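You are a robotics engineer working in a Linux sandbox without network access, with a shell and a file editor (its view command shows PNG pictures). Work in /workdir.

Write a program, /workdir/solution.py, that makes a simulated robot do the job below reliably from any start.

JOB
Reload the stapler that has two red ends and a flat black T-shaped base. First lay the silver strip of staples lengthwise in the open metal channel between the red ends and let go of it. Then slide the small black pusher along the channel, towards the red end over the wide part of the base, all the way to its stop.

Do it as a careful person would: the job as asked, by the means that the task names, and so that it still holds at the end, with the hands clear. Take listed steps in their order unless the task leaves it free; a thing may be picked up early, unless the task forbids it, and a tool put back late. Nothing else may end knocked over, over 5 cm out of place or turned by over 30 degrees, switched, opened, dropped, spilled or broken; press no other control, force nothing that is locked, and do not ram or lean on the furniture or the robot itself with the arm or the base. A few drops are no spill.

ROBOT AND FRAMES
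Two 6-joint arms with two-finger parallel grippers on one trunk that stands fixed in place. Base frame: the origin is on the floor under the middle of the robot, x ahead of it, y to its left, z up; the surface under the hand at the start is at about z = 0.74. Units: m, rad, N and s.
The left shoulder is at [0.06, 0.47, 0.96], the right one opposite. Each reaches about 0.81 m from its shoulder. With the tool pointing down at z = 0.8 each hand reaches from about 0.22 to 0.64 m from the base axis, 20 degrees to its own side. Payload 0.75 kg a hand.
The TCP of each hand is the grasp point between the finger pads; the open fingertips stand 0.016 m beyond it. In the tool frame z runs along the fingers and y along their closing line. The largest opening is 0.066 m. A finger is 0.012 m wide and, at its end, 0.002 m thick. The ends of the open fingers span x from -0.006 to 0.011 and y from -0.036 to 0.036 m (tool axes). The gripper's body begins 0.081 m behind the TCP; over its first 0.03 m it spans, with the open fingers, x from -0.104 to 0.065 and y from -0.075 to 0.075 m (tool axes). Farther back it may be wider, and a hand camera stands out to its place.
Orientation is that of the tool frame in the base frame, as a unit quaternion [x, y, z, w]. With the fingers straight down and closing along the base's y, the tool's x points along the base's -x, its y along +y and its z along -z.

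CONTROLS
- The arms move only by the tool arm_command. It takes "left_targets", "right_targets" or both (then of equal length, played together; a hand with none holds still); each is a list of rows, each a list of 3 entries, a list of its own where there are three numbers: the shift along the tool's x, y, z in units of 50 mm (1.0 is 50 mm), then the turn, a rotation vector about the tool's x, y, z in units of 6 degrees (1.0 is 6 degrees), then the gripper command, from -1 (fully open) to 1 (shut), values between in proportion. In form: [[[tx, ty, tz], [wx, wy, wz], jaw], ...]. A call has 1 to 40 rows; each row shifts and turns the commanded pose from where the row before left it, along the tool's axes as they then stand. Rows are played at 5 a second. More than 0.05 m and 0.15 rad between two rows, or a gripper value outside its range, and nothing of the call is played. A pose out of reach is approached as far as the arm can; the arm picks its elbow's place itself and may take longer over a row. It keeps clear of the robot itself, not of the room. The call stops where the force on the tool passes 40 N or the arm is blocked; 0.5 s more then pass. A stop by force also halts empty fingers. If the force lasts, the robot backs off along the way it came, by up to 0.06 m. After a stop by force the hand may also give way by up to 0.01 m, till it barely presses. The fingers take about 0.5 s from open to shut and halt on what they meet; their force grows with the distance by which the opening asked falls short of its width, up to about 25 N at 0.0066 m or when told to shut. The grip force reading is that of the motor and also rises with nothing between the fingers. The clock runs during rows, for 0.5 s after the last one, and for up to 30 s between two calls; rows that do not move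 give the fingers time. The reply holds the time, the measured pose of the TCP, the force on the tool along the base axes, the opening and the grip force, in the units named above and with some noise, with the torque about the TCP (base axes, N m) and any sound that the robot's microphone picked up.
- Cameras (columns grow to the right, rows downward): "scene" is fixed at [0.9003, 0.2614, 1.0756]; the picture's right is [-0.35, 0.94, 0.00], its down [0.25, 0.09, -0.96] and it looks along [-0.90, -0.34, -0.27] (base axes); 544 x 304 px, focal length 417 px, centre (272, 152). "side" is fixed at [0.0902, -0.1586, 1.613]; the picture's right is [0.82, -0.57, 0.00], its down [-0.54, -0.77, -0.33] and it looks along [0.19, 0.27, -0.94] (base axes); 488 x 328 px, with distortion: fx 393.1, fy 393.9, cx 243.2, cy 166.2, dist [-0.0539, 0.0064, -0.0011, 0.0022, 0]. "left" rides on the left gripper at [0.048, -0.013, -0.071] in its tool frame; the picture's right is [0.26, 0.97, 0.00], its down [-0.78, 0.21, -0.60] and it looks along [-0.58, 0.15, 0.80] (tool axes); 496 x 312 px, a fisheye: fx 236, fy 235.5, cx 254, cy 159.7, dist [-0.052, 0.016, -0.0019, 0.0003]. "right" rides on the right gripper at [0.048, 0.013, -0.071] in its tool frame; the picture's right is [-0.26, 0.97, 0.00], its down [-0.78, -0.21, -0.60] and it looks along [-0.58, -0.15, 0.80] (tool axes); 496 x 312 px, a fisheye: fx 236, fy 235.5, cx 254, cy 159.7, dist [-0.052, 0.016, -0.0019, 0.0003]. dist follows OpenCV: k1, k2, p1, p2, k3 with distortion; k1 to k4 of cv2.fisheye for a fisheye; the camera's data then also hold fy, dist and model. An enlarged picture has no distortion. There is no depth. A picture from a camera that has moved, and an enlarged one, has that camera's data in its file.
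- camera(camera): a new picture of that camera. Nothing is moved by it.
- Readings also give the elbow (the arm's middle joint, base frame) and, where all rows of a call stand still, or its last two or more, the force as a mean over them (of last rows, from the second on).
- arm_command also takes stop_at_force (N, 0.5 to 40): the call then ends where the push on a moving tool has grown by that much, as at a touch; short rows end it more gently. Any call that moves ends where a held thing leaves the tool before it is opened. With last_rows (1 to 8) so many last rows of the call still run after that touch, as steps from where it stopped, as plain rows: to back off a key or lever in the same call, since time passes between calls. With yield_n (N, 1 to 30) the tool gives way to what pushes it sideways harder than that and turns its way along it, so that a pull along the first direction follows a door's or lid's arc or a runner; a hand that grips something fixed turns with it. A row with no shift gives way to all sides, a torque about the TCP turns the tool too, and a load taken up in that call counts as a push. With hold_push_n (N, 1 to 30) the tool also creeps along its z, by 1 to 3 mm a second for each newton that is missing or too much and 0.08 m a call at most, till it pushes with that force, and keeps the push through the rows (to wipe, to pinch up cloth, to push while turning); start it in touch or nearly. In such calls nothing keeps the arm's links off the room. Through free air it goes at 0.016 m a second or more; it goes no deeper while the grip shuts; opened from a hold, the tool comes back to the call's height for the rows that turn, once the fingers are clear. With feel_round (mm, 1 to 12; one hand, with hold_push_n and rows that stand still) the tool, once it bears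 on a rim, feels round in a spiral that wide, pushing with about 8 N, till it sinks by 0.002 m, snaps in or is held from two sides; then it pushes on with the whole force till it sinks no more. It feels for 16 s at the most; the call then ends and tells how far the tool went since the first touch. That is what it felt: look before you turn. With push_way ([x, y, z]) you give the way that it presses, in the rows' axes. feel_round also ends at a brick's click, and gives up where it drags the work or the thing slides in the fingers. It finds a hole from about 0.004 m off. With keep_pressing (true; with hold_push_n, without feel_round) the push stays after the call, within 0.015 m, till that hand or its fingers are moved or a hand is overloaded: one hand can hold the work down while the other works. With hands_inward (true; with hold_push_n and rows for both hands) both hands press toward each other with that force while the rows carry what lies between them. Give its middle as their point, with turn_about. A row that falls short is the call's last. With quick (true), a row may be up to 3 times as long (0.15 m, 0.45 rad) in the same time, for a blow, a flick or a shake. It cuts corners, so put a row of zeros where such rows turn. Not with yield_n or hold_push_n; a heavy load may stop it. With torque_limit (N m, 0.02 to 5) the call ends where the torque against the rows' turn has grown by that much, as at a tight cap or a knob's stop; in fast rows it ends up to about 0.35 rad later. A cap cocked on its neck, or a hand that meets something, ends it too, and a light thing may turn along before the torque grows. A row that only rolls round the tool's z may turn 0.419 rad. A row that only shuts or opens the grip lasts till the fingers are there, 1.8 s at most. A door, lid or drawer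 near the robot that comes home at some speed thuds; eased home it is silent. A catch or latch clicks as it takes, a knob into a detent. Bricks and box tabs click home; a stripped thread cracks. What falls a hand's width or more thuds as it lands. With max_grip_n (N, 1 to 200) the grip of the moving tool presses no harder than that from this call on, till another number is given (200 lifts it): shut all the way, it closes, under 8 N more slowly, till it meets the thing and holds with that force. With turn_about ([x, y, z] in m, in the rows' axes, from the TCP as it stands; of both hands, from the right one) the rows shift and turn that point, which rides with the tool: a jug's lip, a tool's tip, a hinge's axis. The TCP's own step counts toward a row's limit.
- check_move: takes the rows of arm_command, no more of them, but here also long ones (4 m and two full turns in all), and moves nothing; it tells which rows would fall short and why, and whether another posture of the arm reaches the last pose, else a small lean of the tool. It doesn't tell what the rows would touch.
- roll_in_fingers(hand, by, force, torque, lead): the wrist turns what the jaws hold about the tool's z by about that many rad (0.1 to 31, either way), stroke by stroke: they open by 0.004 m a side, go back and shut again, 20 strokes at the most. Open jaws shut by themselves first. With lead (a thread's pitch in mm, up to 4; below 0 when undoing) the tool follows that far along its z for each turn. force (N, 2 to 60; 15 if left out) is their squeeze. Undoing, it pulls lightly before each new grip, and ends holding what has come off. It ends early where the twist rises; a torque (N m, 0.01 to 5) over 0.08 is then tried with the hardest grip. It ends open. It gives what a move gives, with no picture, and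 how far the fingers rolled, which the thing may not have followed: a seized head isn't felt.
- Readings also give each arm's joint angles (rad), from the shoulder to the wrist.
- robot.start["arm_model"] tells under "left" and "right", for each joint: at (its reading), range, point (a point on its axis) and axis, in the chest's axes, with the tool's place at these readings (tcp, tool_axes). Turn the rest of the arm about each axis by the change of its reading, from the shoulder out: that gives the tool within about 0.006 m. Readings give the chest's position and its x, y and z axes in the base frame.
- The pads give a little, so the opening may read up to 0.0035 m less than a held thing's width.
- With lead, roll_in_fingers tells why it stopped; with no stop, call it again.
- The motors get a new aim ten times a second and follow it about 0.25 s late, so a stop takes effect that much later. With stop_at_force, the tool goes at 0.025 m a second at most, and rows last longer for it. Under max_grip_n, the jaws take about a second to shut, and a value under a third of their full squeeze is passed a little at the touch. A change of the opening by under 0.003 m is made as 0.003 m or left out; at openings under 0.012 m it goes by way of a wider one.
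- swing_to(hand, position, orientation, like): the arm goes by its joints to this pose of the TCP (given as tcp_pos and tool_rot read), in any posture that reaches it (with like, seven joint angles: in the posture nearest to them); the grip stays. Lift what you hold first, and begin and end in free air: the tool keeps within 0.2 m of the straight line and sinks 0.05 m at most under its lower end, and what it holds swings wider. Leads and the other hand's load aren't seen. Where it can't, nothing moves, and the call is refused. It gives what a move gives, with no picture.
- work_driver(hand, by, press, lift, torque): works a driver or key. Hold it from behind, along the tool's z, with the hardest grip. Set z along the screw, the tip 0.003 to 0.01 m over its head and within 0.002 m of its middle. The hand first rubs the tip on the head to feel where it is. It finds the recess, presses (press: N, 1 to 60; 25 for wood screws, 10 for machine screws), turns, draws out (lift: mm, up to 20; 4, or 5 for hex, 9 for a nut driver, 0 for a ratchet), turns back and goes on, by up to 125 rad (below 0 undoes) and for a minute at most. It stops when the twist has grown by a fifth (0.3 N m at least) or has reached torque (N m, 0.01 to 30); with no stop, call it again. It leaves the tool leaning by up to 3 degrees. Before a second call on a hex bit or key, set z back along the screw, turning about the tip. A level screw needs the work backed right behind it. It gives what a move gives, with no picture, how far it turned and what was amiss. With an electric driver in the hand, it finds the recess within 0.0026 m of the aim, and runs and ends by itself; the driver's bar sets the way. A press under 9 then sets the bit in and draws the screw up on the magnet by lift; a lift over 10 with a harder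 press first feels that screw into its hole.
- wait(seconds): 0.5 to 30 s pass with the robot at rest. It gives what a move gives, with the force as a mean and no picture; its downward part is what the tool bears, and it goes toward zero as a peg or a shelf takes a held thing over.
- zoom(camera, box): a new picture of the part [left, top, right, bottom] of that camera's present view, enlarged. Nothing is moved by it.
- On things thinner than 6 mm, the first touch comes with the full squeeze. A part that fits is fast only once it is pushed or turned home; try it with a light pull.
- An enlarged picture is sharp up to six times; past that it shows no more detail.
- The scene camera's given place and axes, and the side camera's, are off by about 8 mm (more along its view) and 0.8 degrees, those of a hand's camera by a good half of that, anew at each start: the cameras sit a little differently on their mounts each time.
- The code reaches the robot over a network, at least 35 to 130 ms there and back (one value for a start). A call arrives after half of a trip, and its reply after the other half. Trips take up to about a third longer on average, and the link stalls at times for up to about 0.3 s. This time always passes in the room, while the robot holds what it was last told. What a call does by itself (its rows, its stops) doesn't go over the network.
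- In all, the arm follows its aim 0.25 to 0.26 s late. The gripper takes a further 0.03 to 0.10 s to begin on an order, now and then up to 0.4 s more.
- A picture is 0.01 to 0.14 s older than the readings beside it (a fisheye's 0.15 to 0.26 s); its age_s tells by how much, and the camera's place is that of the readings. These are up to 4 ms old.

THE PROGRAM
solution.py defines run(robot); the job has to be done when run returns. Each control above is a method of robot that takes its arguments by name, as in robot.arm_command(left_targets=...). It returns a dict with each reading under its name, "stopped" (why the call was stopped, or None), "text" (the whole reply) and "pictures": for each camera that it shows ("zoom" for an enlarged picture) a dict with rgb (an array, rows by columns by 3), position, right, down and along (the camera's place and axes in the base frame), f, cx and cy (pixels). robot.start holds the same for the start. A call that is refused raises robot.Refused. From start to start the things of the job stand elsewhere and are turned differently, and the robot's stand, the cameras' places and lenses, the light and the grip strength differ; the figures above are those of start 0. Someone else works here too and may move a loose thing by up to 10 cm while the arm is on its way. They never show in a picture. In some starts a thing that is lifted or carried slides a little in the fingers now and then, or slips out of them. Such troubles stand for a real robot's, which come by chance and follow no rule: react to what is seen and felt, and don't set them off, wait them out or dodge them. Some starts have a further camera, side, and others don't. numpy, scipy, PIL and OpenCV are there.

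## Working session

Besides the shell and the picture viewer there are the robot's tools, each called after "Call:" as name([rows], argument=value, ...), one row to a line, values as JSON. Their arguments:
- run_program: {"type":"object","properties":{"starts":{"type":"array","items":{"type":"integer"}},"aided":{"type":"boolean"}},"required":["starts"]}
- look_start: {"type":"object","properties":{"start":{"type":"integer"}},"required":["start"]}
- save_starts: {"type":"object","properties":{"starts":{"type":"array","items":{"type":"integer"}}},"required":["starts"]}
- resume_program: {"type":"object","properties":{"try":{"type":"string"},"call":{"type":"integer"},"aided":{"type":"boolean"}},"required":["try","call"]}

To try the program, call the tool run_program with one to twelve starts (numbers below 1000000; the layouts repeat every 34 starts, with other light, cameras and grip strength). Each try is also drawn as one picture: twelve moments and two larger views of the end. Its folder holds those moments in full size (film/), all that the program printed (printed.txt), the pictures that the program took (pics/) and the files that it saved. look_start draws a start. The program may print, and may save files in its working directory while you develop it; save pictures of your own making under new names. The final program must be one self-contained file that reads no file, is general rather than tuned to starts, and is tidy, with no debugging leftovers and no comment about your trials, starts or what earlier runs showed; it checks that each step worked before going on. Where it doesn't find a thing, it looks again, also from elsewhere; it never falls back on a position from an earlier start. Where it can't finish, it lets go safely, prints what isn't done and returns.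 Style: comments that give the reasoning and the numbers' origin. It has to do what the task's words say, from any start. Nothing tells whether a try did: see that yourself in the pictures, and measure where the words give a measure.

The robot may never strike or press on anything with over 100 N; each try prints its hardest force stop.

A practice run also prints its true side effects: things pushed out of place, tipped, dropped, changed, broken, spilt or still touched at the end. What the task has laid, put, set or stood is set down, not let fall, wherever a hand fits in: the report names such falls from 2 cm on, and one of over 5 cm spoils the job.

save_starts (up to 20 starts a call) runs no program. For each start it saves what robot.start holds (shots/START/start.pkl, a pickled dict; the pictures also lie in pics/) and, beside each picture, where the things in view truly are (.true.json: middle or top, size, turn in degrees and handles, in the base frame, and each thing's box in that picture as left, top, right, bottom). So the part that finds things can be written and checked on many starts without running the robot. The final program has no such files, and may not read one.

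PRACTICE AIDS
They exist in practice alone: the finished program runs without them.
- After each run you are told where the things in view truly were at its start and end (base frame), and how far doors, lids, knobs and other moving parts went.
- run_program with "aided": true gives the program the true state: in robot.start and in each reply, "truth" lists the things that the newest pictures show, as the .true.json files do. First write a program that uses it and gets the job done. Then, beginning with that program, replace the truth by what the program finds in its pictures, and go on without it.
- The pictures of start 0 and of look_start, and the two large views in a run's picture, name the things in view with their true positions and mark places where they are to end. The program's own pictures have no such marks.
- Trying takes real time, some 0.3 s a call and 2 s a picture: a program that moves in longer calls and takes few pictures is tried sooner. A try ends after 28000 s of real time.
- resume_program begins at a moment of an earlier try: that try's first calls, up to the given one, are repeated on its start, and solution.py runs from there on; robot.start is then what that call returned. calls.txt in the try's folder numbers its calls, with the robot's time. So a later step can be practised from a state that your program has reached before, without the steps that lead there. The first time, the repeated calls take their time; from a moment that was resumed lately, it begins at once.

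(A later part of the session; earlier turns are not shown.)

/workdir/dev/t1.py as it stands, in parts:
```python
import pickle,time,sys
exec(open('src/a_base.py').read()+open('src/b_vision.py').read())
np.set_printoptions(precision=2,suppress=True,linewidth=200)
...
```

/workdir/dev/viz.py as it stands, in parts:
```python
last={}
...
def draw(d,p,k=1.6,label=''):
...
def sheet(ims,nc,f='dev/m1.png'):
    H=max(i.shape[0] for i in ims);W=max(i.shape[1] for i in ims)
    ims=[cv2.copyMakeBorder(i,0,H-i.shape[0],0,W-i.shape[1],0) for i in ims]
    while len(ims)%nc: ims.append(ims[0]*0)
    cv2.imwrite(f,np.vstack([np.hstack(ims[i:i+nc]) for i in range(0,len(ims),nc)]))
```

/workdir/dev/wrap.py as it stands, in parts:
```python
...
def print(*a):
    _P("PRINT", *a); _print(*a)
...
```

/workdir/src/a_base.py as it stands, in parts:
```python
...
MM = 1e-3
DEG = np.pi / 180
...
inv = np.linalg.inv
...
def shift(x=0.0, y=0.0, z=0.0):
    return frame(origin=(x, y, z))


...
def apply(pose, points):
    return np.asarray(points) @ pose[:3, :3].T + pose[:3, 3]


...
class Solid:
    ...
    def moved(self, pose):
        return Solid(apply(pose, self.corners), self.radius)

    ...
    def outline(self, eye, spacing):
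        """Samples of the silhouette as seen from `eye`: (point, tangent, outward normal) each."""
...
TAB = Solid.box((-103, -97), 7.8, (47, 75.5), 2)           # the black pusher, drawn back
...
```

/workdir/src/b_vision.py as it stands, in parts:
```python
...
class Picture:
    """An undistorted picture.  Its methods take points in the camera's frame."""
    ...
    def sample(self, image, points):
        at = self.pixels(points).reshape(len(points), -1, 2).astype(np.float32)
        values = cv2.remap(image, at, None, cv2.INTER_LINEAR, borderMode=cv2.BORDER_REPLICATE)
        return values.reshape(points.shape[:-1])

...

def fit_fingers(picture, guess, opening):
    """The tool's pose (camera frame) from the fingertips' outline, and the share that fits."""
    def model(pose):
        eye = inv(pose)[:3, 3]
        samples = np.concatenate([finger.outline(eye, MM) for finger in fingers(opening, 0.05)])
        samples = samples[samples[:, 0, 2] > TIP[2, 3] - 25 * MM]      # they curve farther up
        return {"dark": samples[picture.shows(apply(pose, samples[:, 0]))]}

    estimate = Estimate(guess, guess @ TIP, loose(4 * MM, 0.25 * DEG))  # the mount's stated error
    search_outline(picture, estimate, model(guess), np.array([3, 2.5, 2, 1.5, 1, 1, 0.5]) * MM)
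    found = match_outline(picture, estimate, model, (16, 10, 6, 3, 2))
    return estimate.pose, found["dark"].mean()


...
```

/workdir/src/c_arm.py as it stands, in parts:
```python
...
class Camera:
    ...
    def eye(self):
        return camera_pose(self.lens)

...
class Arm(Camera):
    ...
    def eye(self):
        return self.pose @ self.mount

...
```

```bash
cd /workdir && cat runs/007_start0/out.txt | sed 's/  */ /g' | cut -c1-190
```

```text
>> calibrate left
 TRUTH staple strip [0.303, 0.213, 0.744] -53.0
 TRUTH booklet stapler [0.34, -0.05, 0.765] 180.0
#1 t=5.8 left move [-11.3 366.6 -72.5 -0.6 -0.3 0.1] miss [-2.6 -0.9 -1. ] w 0.0659 F [12.4, -2.4, 2.1]
#2 fit0 fit_fingers [-3.6 4.3 4.1 0. 0. -0. ] 1.0
>> calibrate right
#3 t=10.6 right move [ -46.6 -276.9 -10.1 0.6 -0.6 -0. ] miss [-0. 1.2 -0.7] w 0.0659 F [11.6, 1.6, 1.0]
#4 fit1 fit_fingers [ 3.9 0.8 -3.8 0. -0. -0.1] 0.8345864661654135
#5 t=13.9 right move [ 0. -1.2 0.7 -0.7 0.1 -40.1] miss [-0.7 1.4 -0.4] w 0.0659 F [12.4, 2.0, -0.7]
#6 fit2 fit_fingers [ 3.8 0.8 -3.9 0. -0. -0.1] 1.0
#8 fit3 fit_stapler [-2.8 6.9 -2.8 0.5 -1. -2.8] 
 find_stapler [346.8 -40.2 737.2 0. 0. 89.8] cpu 0.6
>> find_strip
#10 fit4 fit_strip [-0.2 3.4 -1.5 0.6 0. -2.2] 
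>> pick
 plan left 0.3 strip [ 303.6 223.5 746.5 0. 0. -142.2] grasp [ 0. 0. -4.5 -0. -16. 0. ] target [-18. 0. 44. 0. 0. 180.] cpu 0.4
#11 t=19.0 right move [ 0.7 -1.4 0.4 -0.7 -0.4 39.5] miss [ 0.4 -1.2 -1.1] w 0.0659 F [-12.2, -1.4, -4.2]
#12 t=23.2 left move [ -23.8 -225.6 -87.1 -4. 15.1 37.2] miss [1.5 1.2 0.9] w 0.0659 F [-7.9, 8.2, 2.8]
#13 fit5 fit_strip [ 1.1 -0.3 3.4 -0.6 2.1 -2.3] 
 plan left 0.28 strip [ 305.3 209.5 749.1 0. 0. -142.2] grasp [ 0. 0. -4.5 -0. -16. 0. ] target [-18. 0. 44. 0. 0. 180.] cpu 0.4
#14 t=25.0 left move [ -0.1 -15.6 1.9 -1.8 1.8 0.4] miss [0.7 1. 0.5] w 0.0659 F [-9.7, 7.9, 1.0]
#15 fit6 fit_strip [-3.7 0.4 0.5 -0. 0.1 -2.1] 
#16 t=28.6 left move [ -3.6 -4.9 -60. -0.4 -0. -0.3] miss [-1.2 0.8 -0.3] w 0.0659 F [2.0, -0.5, 6.7]
#17 fit7 fit_strip [-6. -2.5 -0.5 0.3 0.9 0.2] 
 see_strip tips [ 5.7 1.3 45.8 -0.4 -16.9 0. ] skew [ 1.5 -0.5 -0.2] cpu 0.1
#19 t=32.6 left move [ 3.5 5.2 -35.8 0.5 -1. -0.1] miss [-1.5 -3. -0.1] w 0.026 F [1.7, -1.1, 5.6]
#20 fit8 fit_strip [-0.7 -0.4 -0.1 0.2 0.3 0.2] 
 see_strip tips [ 3.7 1.9 9.5 -0.1 -16.4 -0.3] skew [ 1.5 -0.2 -0.4] cpu 0.1
#21 t=34.3 left move [ 1.8 3.8 -14. 0.2 -0.4 0.3] miss [-1.5 -0.9 -0.1] w 0.026 F [2.0, -2.1, 6.0]
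#22 fit9 fit_strip [-0.4 -0.2 -0.1 0.1 -0. 0.1] 
 see_strip tips [ 2.1 0.1 -4.5 -0.3 -16.3 -0.4] skew [ 1.6 -0.2 -0.5] cpu 0.1
 TRUTH staple strip [0.302, 0.214, 0.744] -52.0
 TRUTH staple strip [0.303, 0.214, 0.778] -52.0
#24 t=38.0 left move [ 0. 0. 35. 0. 0. 0.] miss [-0.5 -0.2 -0.8] w 0.0109 F [-0.7, 0.6, -10.0]
#25 fit10 fit_strip [ 0.1 -0.1 0.7 -0.1 -0.3 -0.5] 
>> place left 
 TRUTH staple strip [0.302, 0.214, 0.778] -52.0
#27 fit11 fit_stapler [-2.8 7.1 -2.8 0.5 -1. -2.6] 
 find_stapler [347. -40.2 737.2 0. 0. 89.7] cpu 0.6
 TRUTH staple strip [0.316, 0.133, 0.787] 0.0
#28 t=42.7 left move [ 13.8 -78.2 8. 0.3 -0. 52. ] miss [ 2. -2. 1.2] w 0.0109 F [-3.6, 6.3, 4.2]
 TRUTH staple strip [0.315, 0.134, 0.816] 0.0
#29 t=44.5 left move [ 0. 0. 31. 0. 0. 0.] miss [-1.4 0.6 -1.5] w 0.0109 F [0.1, 0.9, -9.6]
 TRUTH staple strip [0.348, -0.056, 0.814] 1.0
#30 t=48.7 left move [ 30. -192.3 1.5 0. 0.2 -0. ] miss [ 1.6 1.5 -2.9] w 0.0109 F [-11.7, 19.5, 1.3]
#31 fit12 fit_strip [-0. -0.1 0.2 -0.2 0.1 -0. ] 
#31 fit13 fit_stapler [-11.2 7.6 5.1 1. 0.1 -0.8] 
 see_stapler tips [-7.2 -8.2 72.9] skew [ 1.7 -1.1 0.3] ends [[ 44.8 -7.3 70.7] [-55.2 -8.9 70. ]] grasp [ 2. 0.1 -5.4 -0.1 -16.1 -0. ] cpu 0.5
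 TRUTH staple strip [0.343, -0.067, 0.815] 0.0
#32 t=50.9 left move [ -8.1 -12.7 2. -0.4 1. -0.9] miss [ 2.7 2. -1.4] w 0.0109 F [-11.6, 21.0, 0.1]
#33 fit14 fit_strip [-0. -0.3 0.5 0.1 0.7 0.4] 
#33 fit15 fit_stapler [-0.7 0.2 0.3 0.1 -0.1 -0.2] 
 see_stapler tips [-17.1 -2.9 73.2] skew [ 1.6 -1.2 0.5] ends [[ 35. -2.2 72.2] [-65. -3. 70.1]] grasp [ 2.1 0.4 -5.9 -0.2 -16.8 -0.3] cpu 0.4
 TRUTH staple strip [0.34, -0.069, 0.799] 0.0
#34 t=52.9 left move [ -2.6 -3. -14.3 -1.2 0.9 -0.5] miss [ 0.3 0.4 -1.2] w 0.0109 F [2.7, -3.8, 4.7]
#35 fit16 fit_strip [-0. 0.3 -0.2 -0. -0.3 -0.4] 
#35 fit17 fit_stapler [ 0.2 -0.3 -0.6 -0. -0.1 0.2] 
 see_stapler tips [-19.8 -0.3 58.3] skew [ 1.5 -1.1 0.3] ends [[ 32.3 -0.2 56. ] [-67.7 -0.3 56.1]] grasp [ 2.1 0.1 -5.7 -0.1 -16.6 0. ] cpu 0.4
 TRUTH staple strip [0.34, -0.069, 0.79] 0.0
#36 t=54.9 left move [-0.3 -0.3 -8.4 0. -0.1 -0.1] miss [ 0. 0.6 -0.8] w 0.0109 F [1.1, -0.3, 4.5]
#37 fit18 fit_strip [-0. -0.1 0.1 -0.1 0.1 0.1] 
#37 fit19 fit_stapler [ 0.4 -0. 0.4 -0.2 -0. 0.1] 
 see_stapler tips [-19.9 -0.2 48.7] skew [ 1.4 -1. 0.2] ends [[ 32.2 0.3 46.7] [-67.8 -0.3 46.5]] grasp [ 2.1 0.2 -5.8 -0. -16.7 -0.2] cpu 0.5
 TRUTH staple strip [0.34, -0.069, 0.78] 0.0
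#39 t=63.9 left move [ 0. 0. 89.2 0. 0. 0. ] miss [-1.1 0.8 -9.7] w 0.0258 F [1.7, -2.3, -7.8]
>> push
#41 t=72.8 left move [ -9.5 521.8 65.4 12.2 -15. -88.6] miss [-3.8 -0.8 1.8] w 0.0659 F [12.7, -1.9, 0.8]
#42 t=78.8 right move [ 10. 299.4 -56.6 0.3 -0.3 90.1] miss [ 1.1 -1.9 0.8] w 0.0659 F [-10.5, -12.1, -1.1]
#43 fit20 fit_stapler [-4.5 6.1 -3.9 1.6 0.8 0.7] 
 see_stapler tips [-99.4 -2. 143.5] skew [ 0.8 -1.6 -0.7] cpu 0.6
#44 fit21 fit_stapler [-0.4 -0.6 0.2 -0. -0.1 -0.1] 
 see_stapler tips [-98.8 -1.7 143.4] skew [ 0.7 -1.6 -0.6] cpu 0.6
#45 fit22 fit_strip [-1.4 -0.2 0.3 0.1 0.2 0.5] 
loaded True [[-69.4 -0.57 36.48] [ 30.59 0.27 36.12]]
#47 t=85.3 right move [ -1.7 -23.8 -53.4 23.8 1.7 0.7] miss [-1.3 2. -0.4] w 0.004 F [2.7, 2.4, 4.2]
#48 fit23 fit_stapler [ 4.3 0.4 3.3 0.1 -1.1 0.3] 
 see_stapler tips [-123.1 1.9 88.8] skew [-0.5 -1.7 -0.9] cpu 0.6
#49 t=88.1 right move [ 1.9 3.6 -28.8 1.5 0.1 -0.2] miss [-0.5 0.6 1.9] w 0.004 F [3.3, 1.5, 6.5]
#50 fit24 fit_stapler [ 0.6 0.6 -1.2 0. 0. 0.1] 
 see_stapler tips [-119.6 0.1 63. ] skew [-0.4 -1.7 -1. ] cpu 0.4
#51 t=89.7 right move [ 0.1 0.1 -3. -0.1 0.3 -0.3] miss [1.2 0.3 0.9] w 0.004 F [-10.3, -6.4, 4.9]
#52 fit25 fit_stapler [ 0.9 -0.9 1.3 -0. -0.2 -0.1] 
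 see_stapler tips [-119.9 -0.4 60. ] skew [-0.6 -1.7 -0.9] cpu 0.4
#53 t=92.7 right move [-0.3 22.4 0. -0. 0. -0.1] miss [ 0.5 -0.1 -0.7] w 0.004 F [-9.6, -9.4, 2.8]
#54 fit26 fit_stapler [-0.5 1.1 -0.9 0. 0.3 0.1] 
 see_stapler tips [-97.4 -1.3 59.7] skew [-0.4 -1.7 -1.1] cpu 0.5
 TRUTH staple strip [0.34, -0.068, 0.78] 0.0
#55 t=95.2 right move [-1.3 14.9 0.3 -0. 0.1 0.4] miss [-0.3 -0.8 -0.6] w 0.004 F [-10.3, -9.7, 2.5]
#56 fit27 fit_stapler [-1. -0.1 -0.3 -0. 0. -0. ] 
 see_stapler tips [-82.3 0.3 59.6] skew [-0.3 -1.7 -1.1] cpu 0.5
 TRUTH staple strip [0.34, -0.048, 0.78] 0.0
#57 t=97.6 right move [ 0.4 14.8 0.4 0.2 -0.1 0.5] miss [-1. 0.6 -0.6] w 0.004 F [-10.2, -10.4, 1.7]
#58 fit28 fit_stapler [-0.7 0.4 0.7 -0.2 0.1 0.1] 
 see_stapler tips [-66.3 0.5 58.7] skew [-0.2 -1.6 -1.1] cpu 0.5
#59 t=99.5 right move [ 0.6 4.8 1.3 0.1 -0.4 0.5] miss [-0.7 -0.7 -0.6] w 0.004 F [-10.8, -11.4, 2.1]
#60 fit29 fit_stapler [-1.7 -0.2 -0.4 -0.1 -0. 0. ] 
 see_stapler tips [-60.5 0.8 59.7] skew [-0.2 -1.5 -1.1] cpu 0.4
 TRUTH staple strip [0.34, -0.046, 0.78] 0.0
 TRUTH booklet stapler [0.34, -0.048, 0.765] 180.0
#61 t=101.4 right move [ 0.8 5. 0.3 0.3 -0.4 0.6] miss [ 1.1 -3.4 -2.4] w 0.004 F [-8.2, -13.1, 4.7]
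#62 fit30 fit_stapler [ 0.4 0.2 0.2 -0.2 -0.3 0.3] 
 see_stapler tips [-59.1 -1.1 57.7] skew [-0.5 -1.3 -1.5] cpu 0.5
 TRUTH staple strip [0.34, -0.039, 0.78] 0.0
 TRUTH booklet stapler [0.34, -0.041, 0.765] 180.0
#63 t=103.6 right move [-1.1 11.6 2.3 0.7 -0.1 0.2] miss [ 0.4 -4.5 -2.9] w 0.004 F [-9.1, -16.3, 4.5]
#64 fit31 fit_stapler [ 2.1 -0.4 -0.4 -0. -0.1 -0.3] 
 see_stapler tips [-53.9 -0.2 57.6] skew [-0.6 -1.3 -1.2] cpu 0.5
#65 t=106.3 right move [ -0.3 -18.6 2.4 0.8 -0.3 0.4] miss [-0.2 -1.5 -3.5] w 0.004 F [10.6, 10.4, -7.7]
#66 t=108.7 right move [ 0.2 1.5 43.5 0.6 -0.1 -0.2] miss [ 1.5 -1.4 -1.1] w 0.004 F [-0.2, -0.3, -8.6]
#68 t=113.0 right move [ -1.6 -25.8 41. -23.5 0.2 0.6] miss [-1.4 1. -1.3] w 0.0659 F [-10.1, -12.5, -2.0]
#69 fit32 fit_stapler [ 2.2 -0.1 -1.1 0.4 1.5 -0.4] 
 see_stapler tips [-105. 1.9 137. ] skew [ 0.9 -1.7 -0.8] cpu 0.6
#70 fit33 fit_strip [17.5 -0.7 -0.9 -0.1 -0.3 -0.1] 
loaded True [[-50.49 -0.63 34.79] [ 49.51 -0.73 35.35]]
#71 t=115.7 right move [ 2.2 75. -17. -1.7 0.1 -0.6] miss [-0.4 -0.3 -1.5] w 0.0659 F [-11.2, -16.3, -0.7]
#72 fit34 fit_stapler [ 1.7 -0.6 -1.5 -0.1 -0.2 -0.1] 
 see_stapler tips [-31.5 0.7 120.1] skew [ 0.7 -1.6 -0.7] cpu 0.5
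#73 fit35 fit_strip [14.3 -0.3 0.6 0. 0.3 0. ] 
loaded True [[-53.76 -0.33 36.87] [ 46.24 -0.29 36.28]]
#74 t=117.7 right move [ 0. 0. 20.6 0. 0. 0. ] miss [-0.3 -0.8 -3.5] w 0.0659 F [-0.9, -2.4, -9.4]
#75 t=123.7 right move [ -9.9 -372.5 63.5 -0.1 -2.9 -90.5] miss [-1.7 3.9 2. ] w 0.0659 F [14.1, 1.8, 2.5]
```

View /workdir/runs/007_start0/film.png

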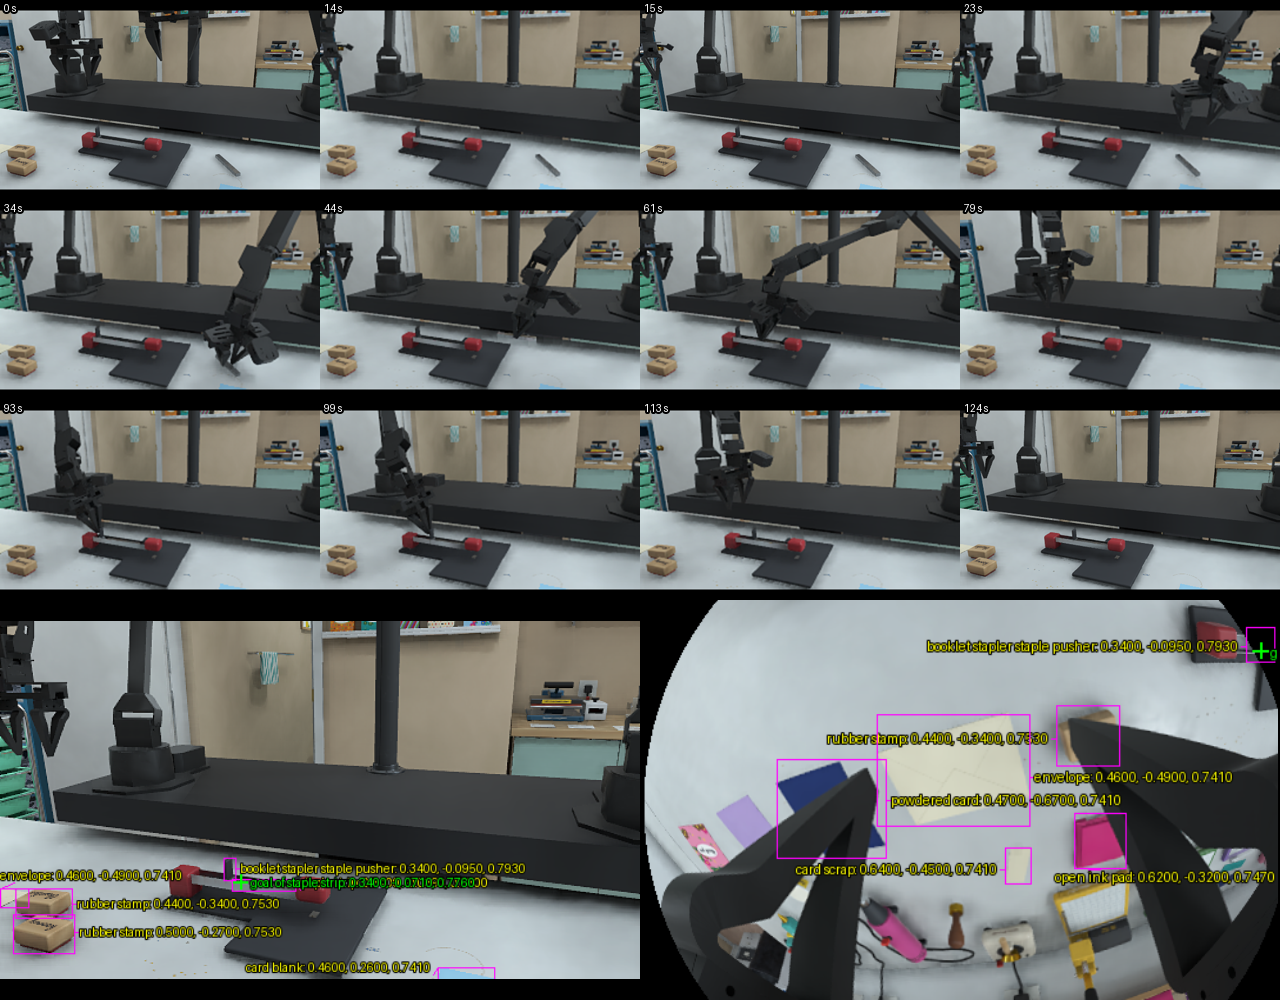

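```bash
cd /workdir && cat > dev/v.py <<'EOF'
# usage: v.py run ncols scale fitindex|#callnumber ...   re-runs logged fits with the present code and draws them
import sys
_c=sys.argv;__name__='x'
exec(open('dev/t1.py').read());exec(open('dev/viz.py').read())
def p6(T): return (np.r_[T[:3,3]/MM,Rotation.from_matrix(T[:3,:3]).as_euler('xyz')/DEG]).round(1)
def load(run): return pickle.load(open(f'runs/{run}/log.pkl','rb'))
def pic(L,F,i):
    name,n,pose,free,guess,a,r=F[i];d=list(L[n-1][2]['pictures'].values())[0];p=Picture(d,pose)
    p.free=np.unpackbits(free)[:p.free.size].reshape(p.free.shape).astype(np.float32);return d,p
if len(_c)>3:
  st,L,F=load(_c[1]);out=[]
  for t in _c[4:]:
    if '_start' in t: st,L,F=load(t);continue
    if t[0]=='c':
        d=list(L[int(t[1:])-1][2]['pictures'].values())[0];last.clear();out.append(draw(d,Picture(d,np.eye(4)),float(_c[3]),t));continue
    name,n,pose,free,guess,a,r=F[int(t)];d,p=pic(L,F,int(t))
    X=globals()[name](p,guess,*a);X=X[0] if isinstance(X,tuple) else X
    print(t,name,'f',round(p.f),None if X is None else p6(inv(guess)@X) if np.shape(X)==(4,4) else X)
    out.append(draw(d,p,float(_c[3]),t))
  sheet(out,int(_c[2]))
EOF
python3 dev/v.py 007_start0 3 1.05 19 18 31 c45 c70 c73
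```

```text
19 fit_stapler f 227 [ 0.4 -0.   0.4 -0.2 -0.   0.1]
18 fit_strip f 227 [-0.  -0.1  0.1 -0.1  0.1  0.1]
31 fit_stapler f 237 [ 2.1 -0.4 -0.4 -0.  -0.1 -0.3]
```

View /workdir/dev/m1.png

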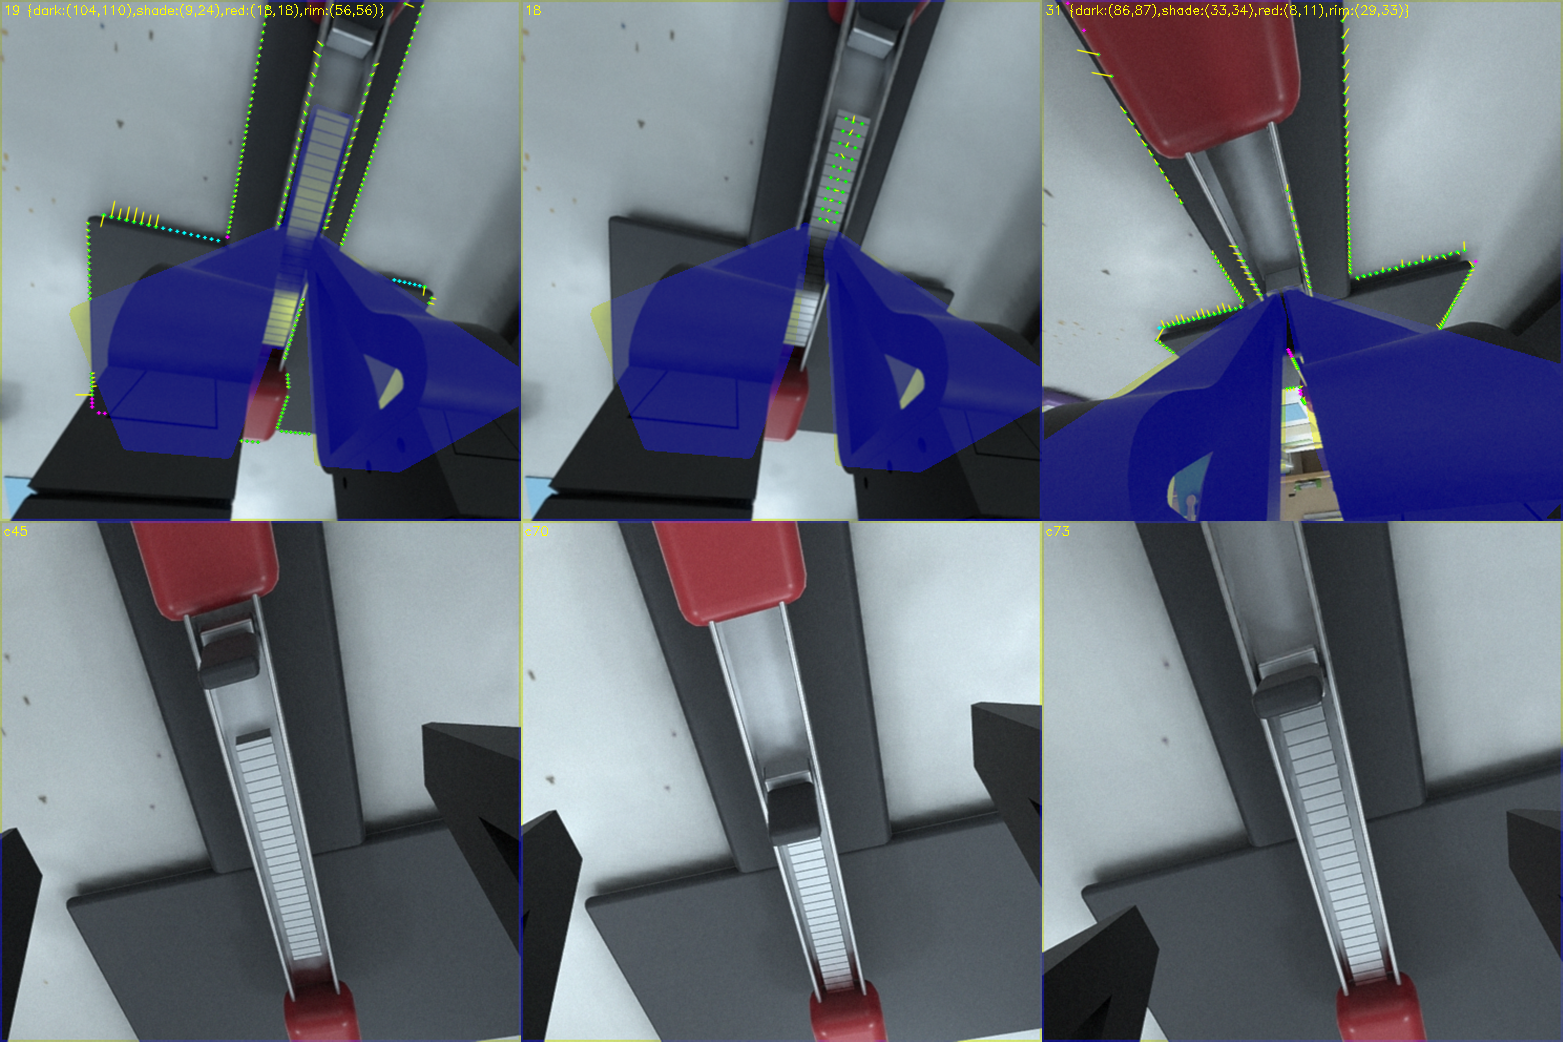

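```bash
cd /workdir && python3 - <<'EOF'
s=open('src/b_vision.py').read()
s=s.replace('''def fit_fingers(''','''def fit_pusher(picture, stapler):
    """How far the pusher has gone: where its black tab breaks the channel's bright middle line."""
    eye = inv(stapler)[:3, 3]
    travels = np.arange(-5, 52, 0.25) * MM
    contrasts = []
    for travel in travels:
        samples = TAB.moved(shift(travel)).outline(eye, 2 * MM)
        samples = samples[abs(samples[:, 0, 1]) < 4 * MM]
        bands = samples[:, 2:] * np.array([[0.4], [0.8], [1.5], [2.5]]) * MM
        outside, inside = (picture.sample(picture.light, apply(stapler, samples[:, :1] + side * bands))
                           for side in (1, -1))
        contrasts.append((outside - inside).mean())
    return travels[np.argmax(contrasts)] if max(contrasts) > 0.15 else None


def fit_fingers(''')
open('src/b_vision.py','w').write(s)
EOF
cat > dev/t11.py <<'EOF'
import sys;sys.argv=sys.argv[:1]
exec(open('dev/v.py').read())
st,L,F=load('007_start0')
ks=set()
for i,(n,k,r) in enumerate(L):
    for key in r:
        if key not in ks: ks.add(key);print(i+1,key,end='; ')
    for t in r.get('truth') or []:
        if 'pusher' in t['name'] and 50<i<66: print(i+1,{k:v for k,v in t.items() if k not in('name','box','size','handles','handle')})
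for a,b in((21,22),(32,33),(34,35)):
    for i in(a,b):
        d,p=pic(L,F,i);print(i,fit_pusher(p,F[a][6]))
EOF
python3 dev/t11.py | cut -c1-260
```

```text
1 stopped; 1 text; 1 t; 1 left_tcp_pos; 1 left_tool_rot; 1 left_contact_force; 1 left_torque; 1 left_grip_width; 1 left_grip_force; 1 left_joint angles; 1 left_elbow; 1 right_tcp_pos; 1 right_tool_rot; 1 right_contact_force; 1 right_torque; 1 right_grip_width;
53 {'centre': [0.339, -0.138, 0.793], 'moves': 'slides', 'axis': [0.0, 1.0, 0.0], 'now': 0.0116, 'shut_open': [0.0, 0.046]}
54 1.18 times; it has an f, cx and cy of its own; 54 {'centre': [0.339, -0.138, 0.793], 'moves': 'slides', 'axis': [0.0, 1.0, 0.0], 'now': 0.0117, 'shut_open': [0.0, 0.046]}
55 {'centre': [0.339, -0.124, 0.793], 'moves': 'slides', 'axis': [0.0, 1.0, 0.0], 'now': 0.0262, 'shut_open': [0.0, 0.046]}
56 1.16 times; it has an f, cx and cy of its own; 56 {'centre': [0.339, -0.124, 0.793], 'moves': 'slides', 'axis': [0.0, 1.0, 0.0], 'now': 0.0262, 'shut_open': [0.0, 0.046]}
57 {'centre': [0.34, -0.104, 0.793], 'moves': 'slides', 'axis': [0.0, 1.0, 0.0], 'now': 0.0459, 'shut_open': [0.0, 0.046]}
58 1.13 times; it has an f, cx and cy of its own; 58 {'centre': [0.34, -0.104, 0.793], 'moves': 'slides', 'axis': [0.0, 1.0, 0.0], 'now': 0.0459, 'shut_open': [0.0, 0.046]}
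59 {'centre': [0.34, -0.104, 0.793], 'moves': 'slides', 'axis': [0.0, 1.0, 0.0], 'now': 0.046, 'shut_open': [0.0, 0.046]}
60 1.10 times; it has an f, cx and cy of its own; 60 {'centre': [0.34, -0.104, 0.793], 'moves': 'slides', 'axis': [0.0, 1.0, 0.0], 'now': 0.046, 'shut_open': [0.0, 0.046]}
61 {'centre': [0.34, -0.102, 0.793], 'moves': 'slides', 'axis': [0.0, 1.0, 0.0], 'now': 0.046, 'shut_open': [0.0, 0.046]}
62 {'centre': [0.34, -0.102, 0.793], 'moves': 'slides', 'axis': [0.0, 1.0, 0.0], 'now': 0.046, 'shut_open': [0.0, 0.046]}
63 {'centre': [0.34, -0.095, 0.793], 'moves': 'slides', 'axis': [0.0, 1.0, 0.0], 'now': 0.046, 'shut_open': [0.0, 0.046]}
64 1.01 times; it has an f, cx and cy of its own; 64 {'centre': [0.34, -0.095, 0.793], 'moves': 'slides', 'axis': [0.0, 1.0, 0.0], 'now': 0.046, 'shut_open': [0.0, 0.046]}
65 {'centre': [0.34, -0.095, 0.793], 'moves': 'slides', 'axis': [0.0, 1.0, 0.0], 'now': 0.046, 'shut_open': [0.0, 0.046]}
66 {'centre': [0.34, -0.095, 0.793], 'moves': 'slides', 'axis': [0.0, 1.0, 0.0], 'now': 0.046, 'shut_open': [0.0, 0.046]}
70 2.36 times; it has an f, cx and cy of its own; 72 1.21 times; it has an f, cx and cy of its own; 73 2.11 times; it has an f, cx and cy of its own; 21 -0.0005
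22 -0.0005
32 0.0455
33 0.04575
34 0.0465
35 0.04425
```

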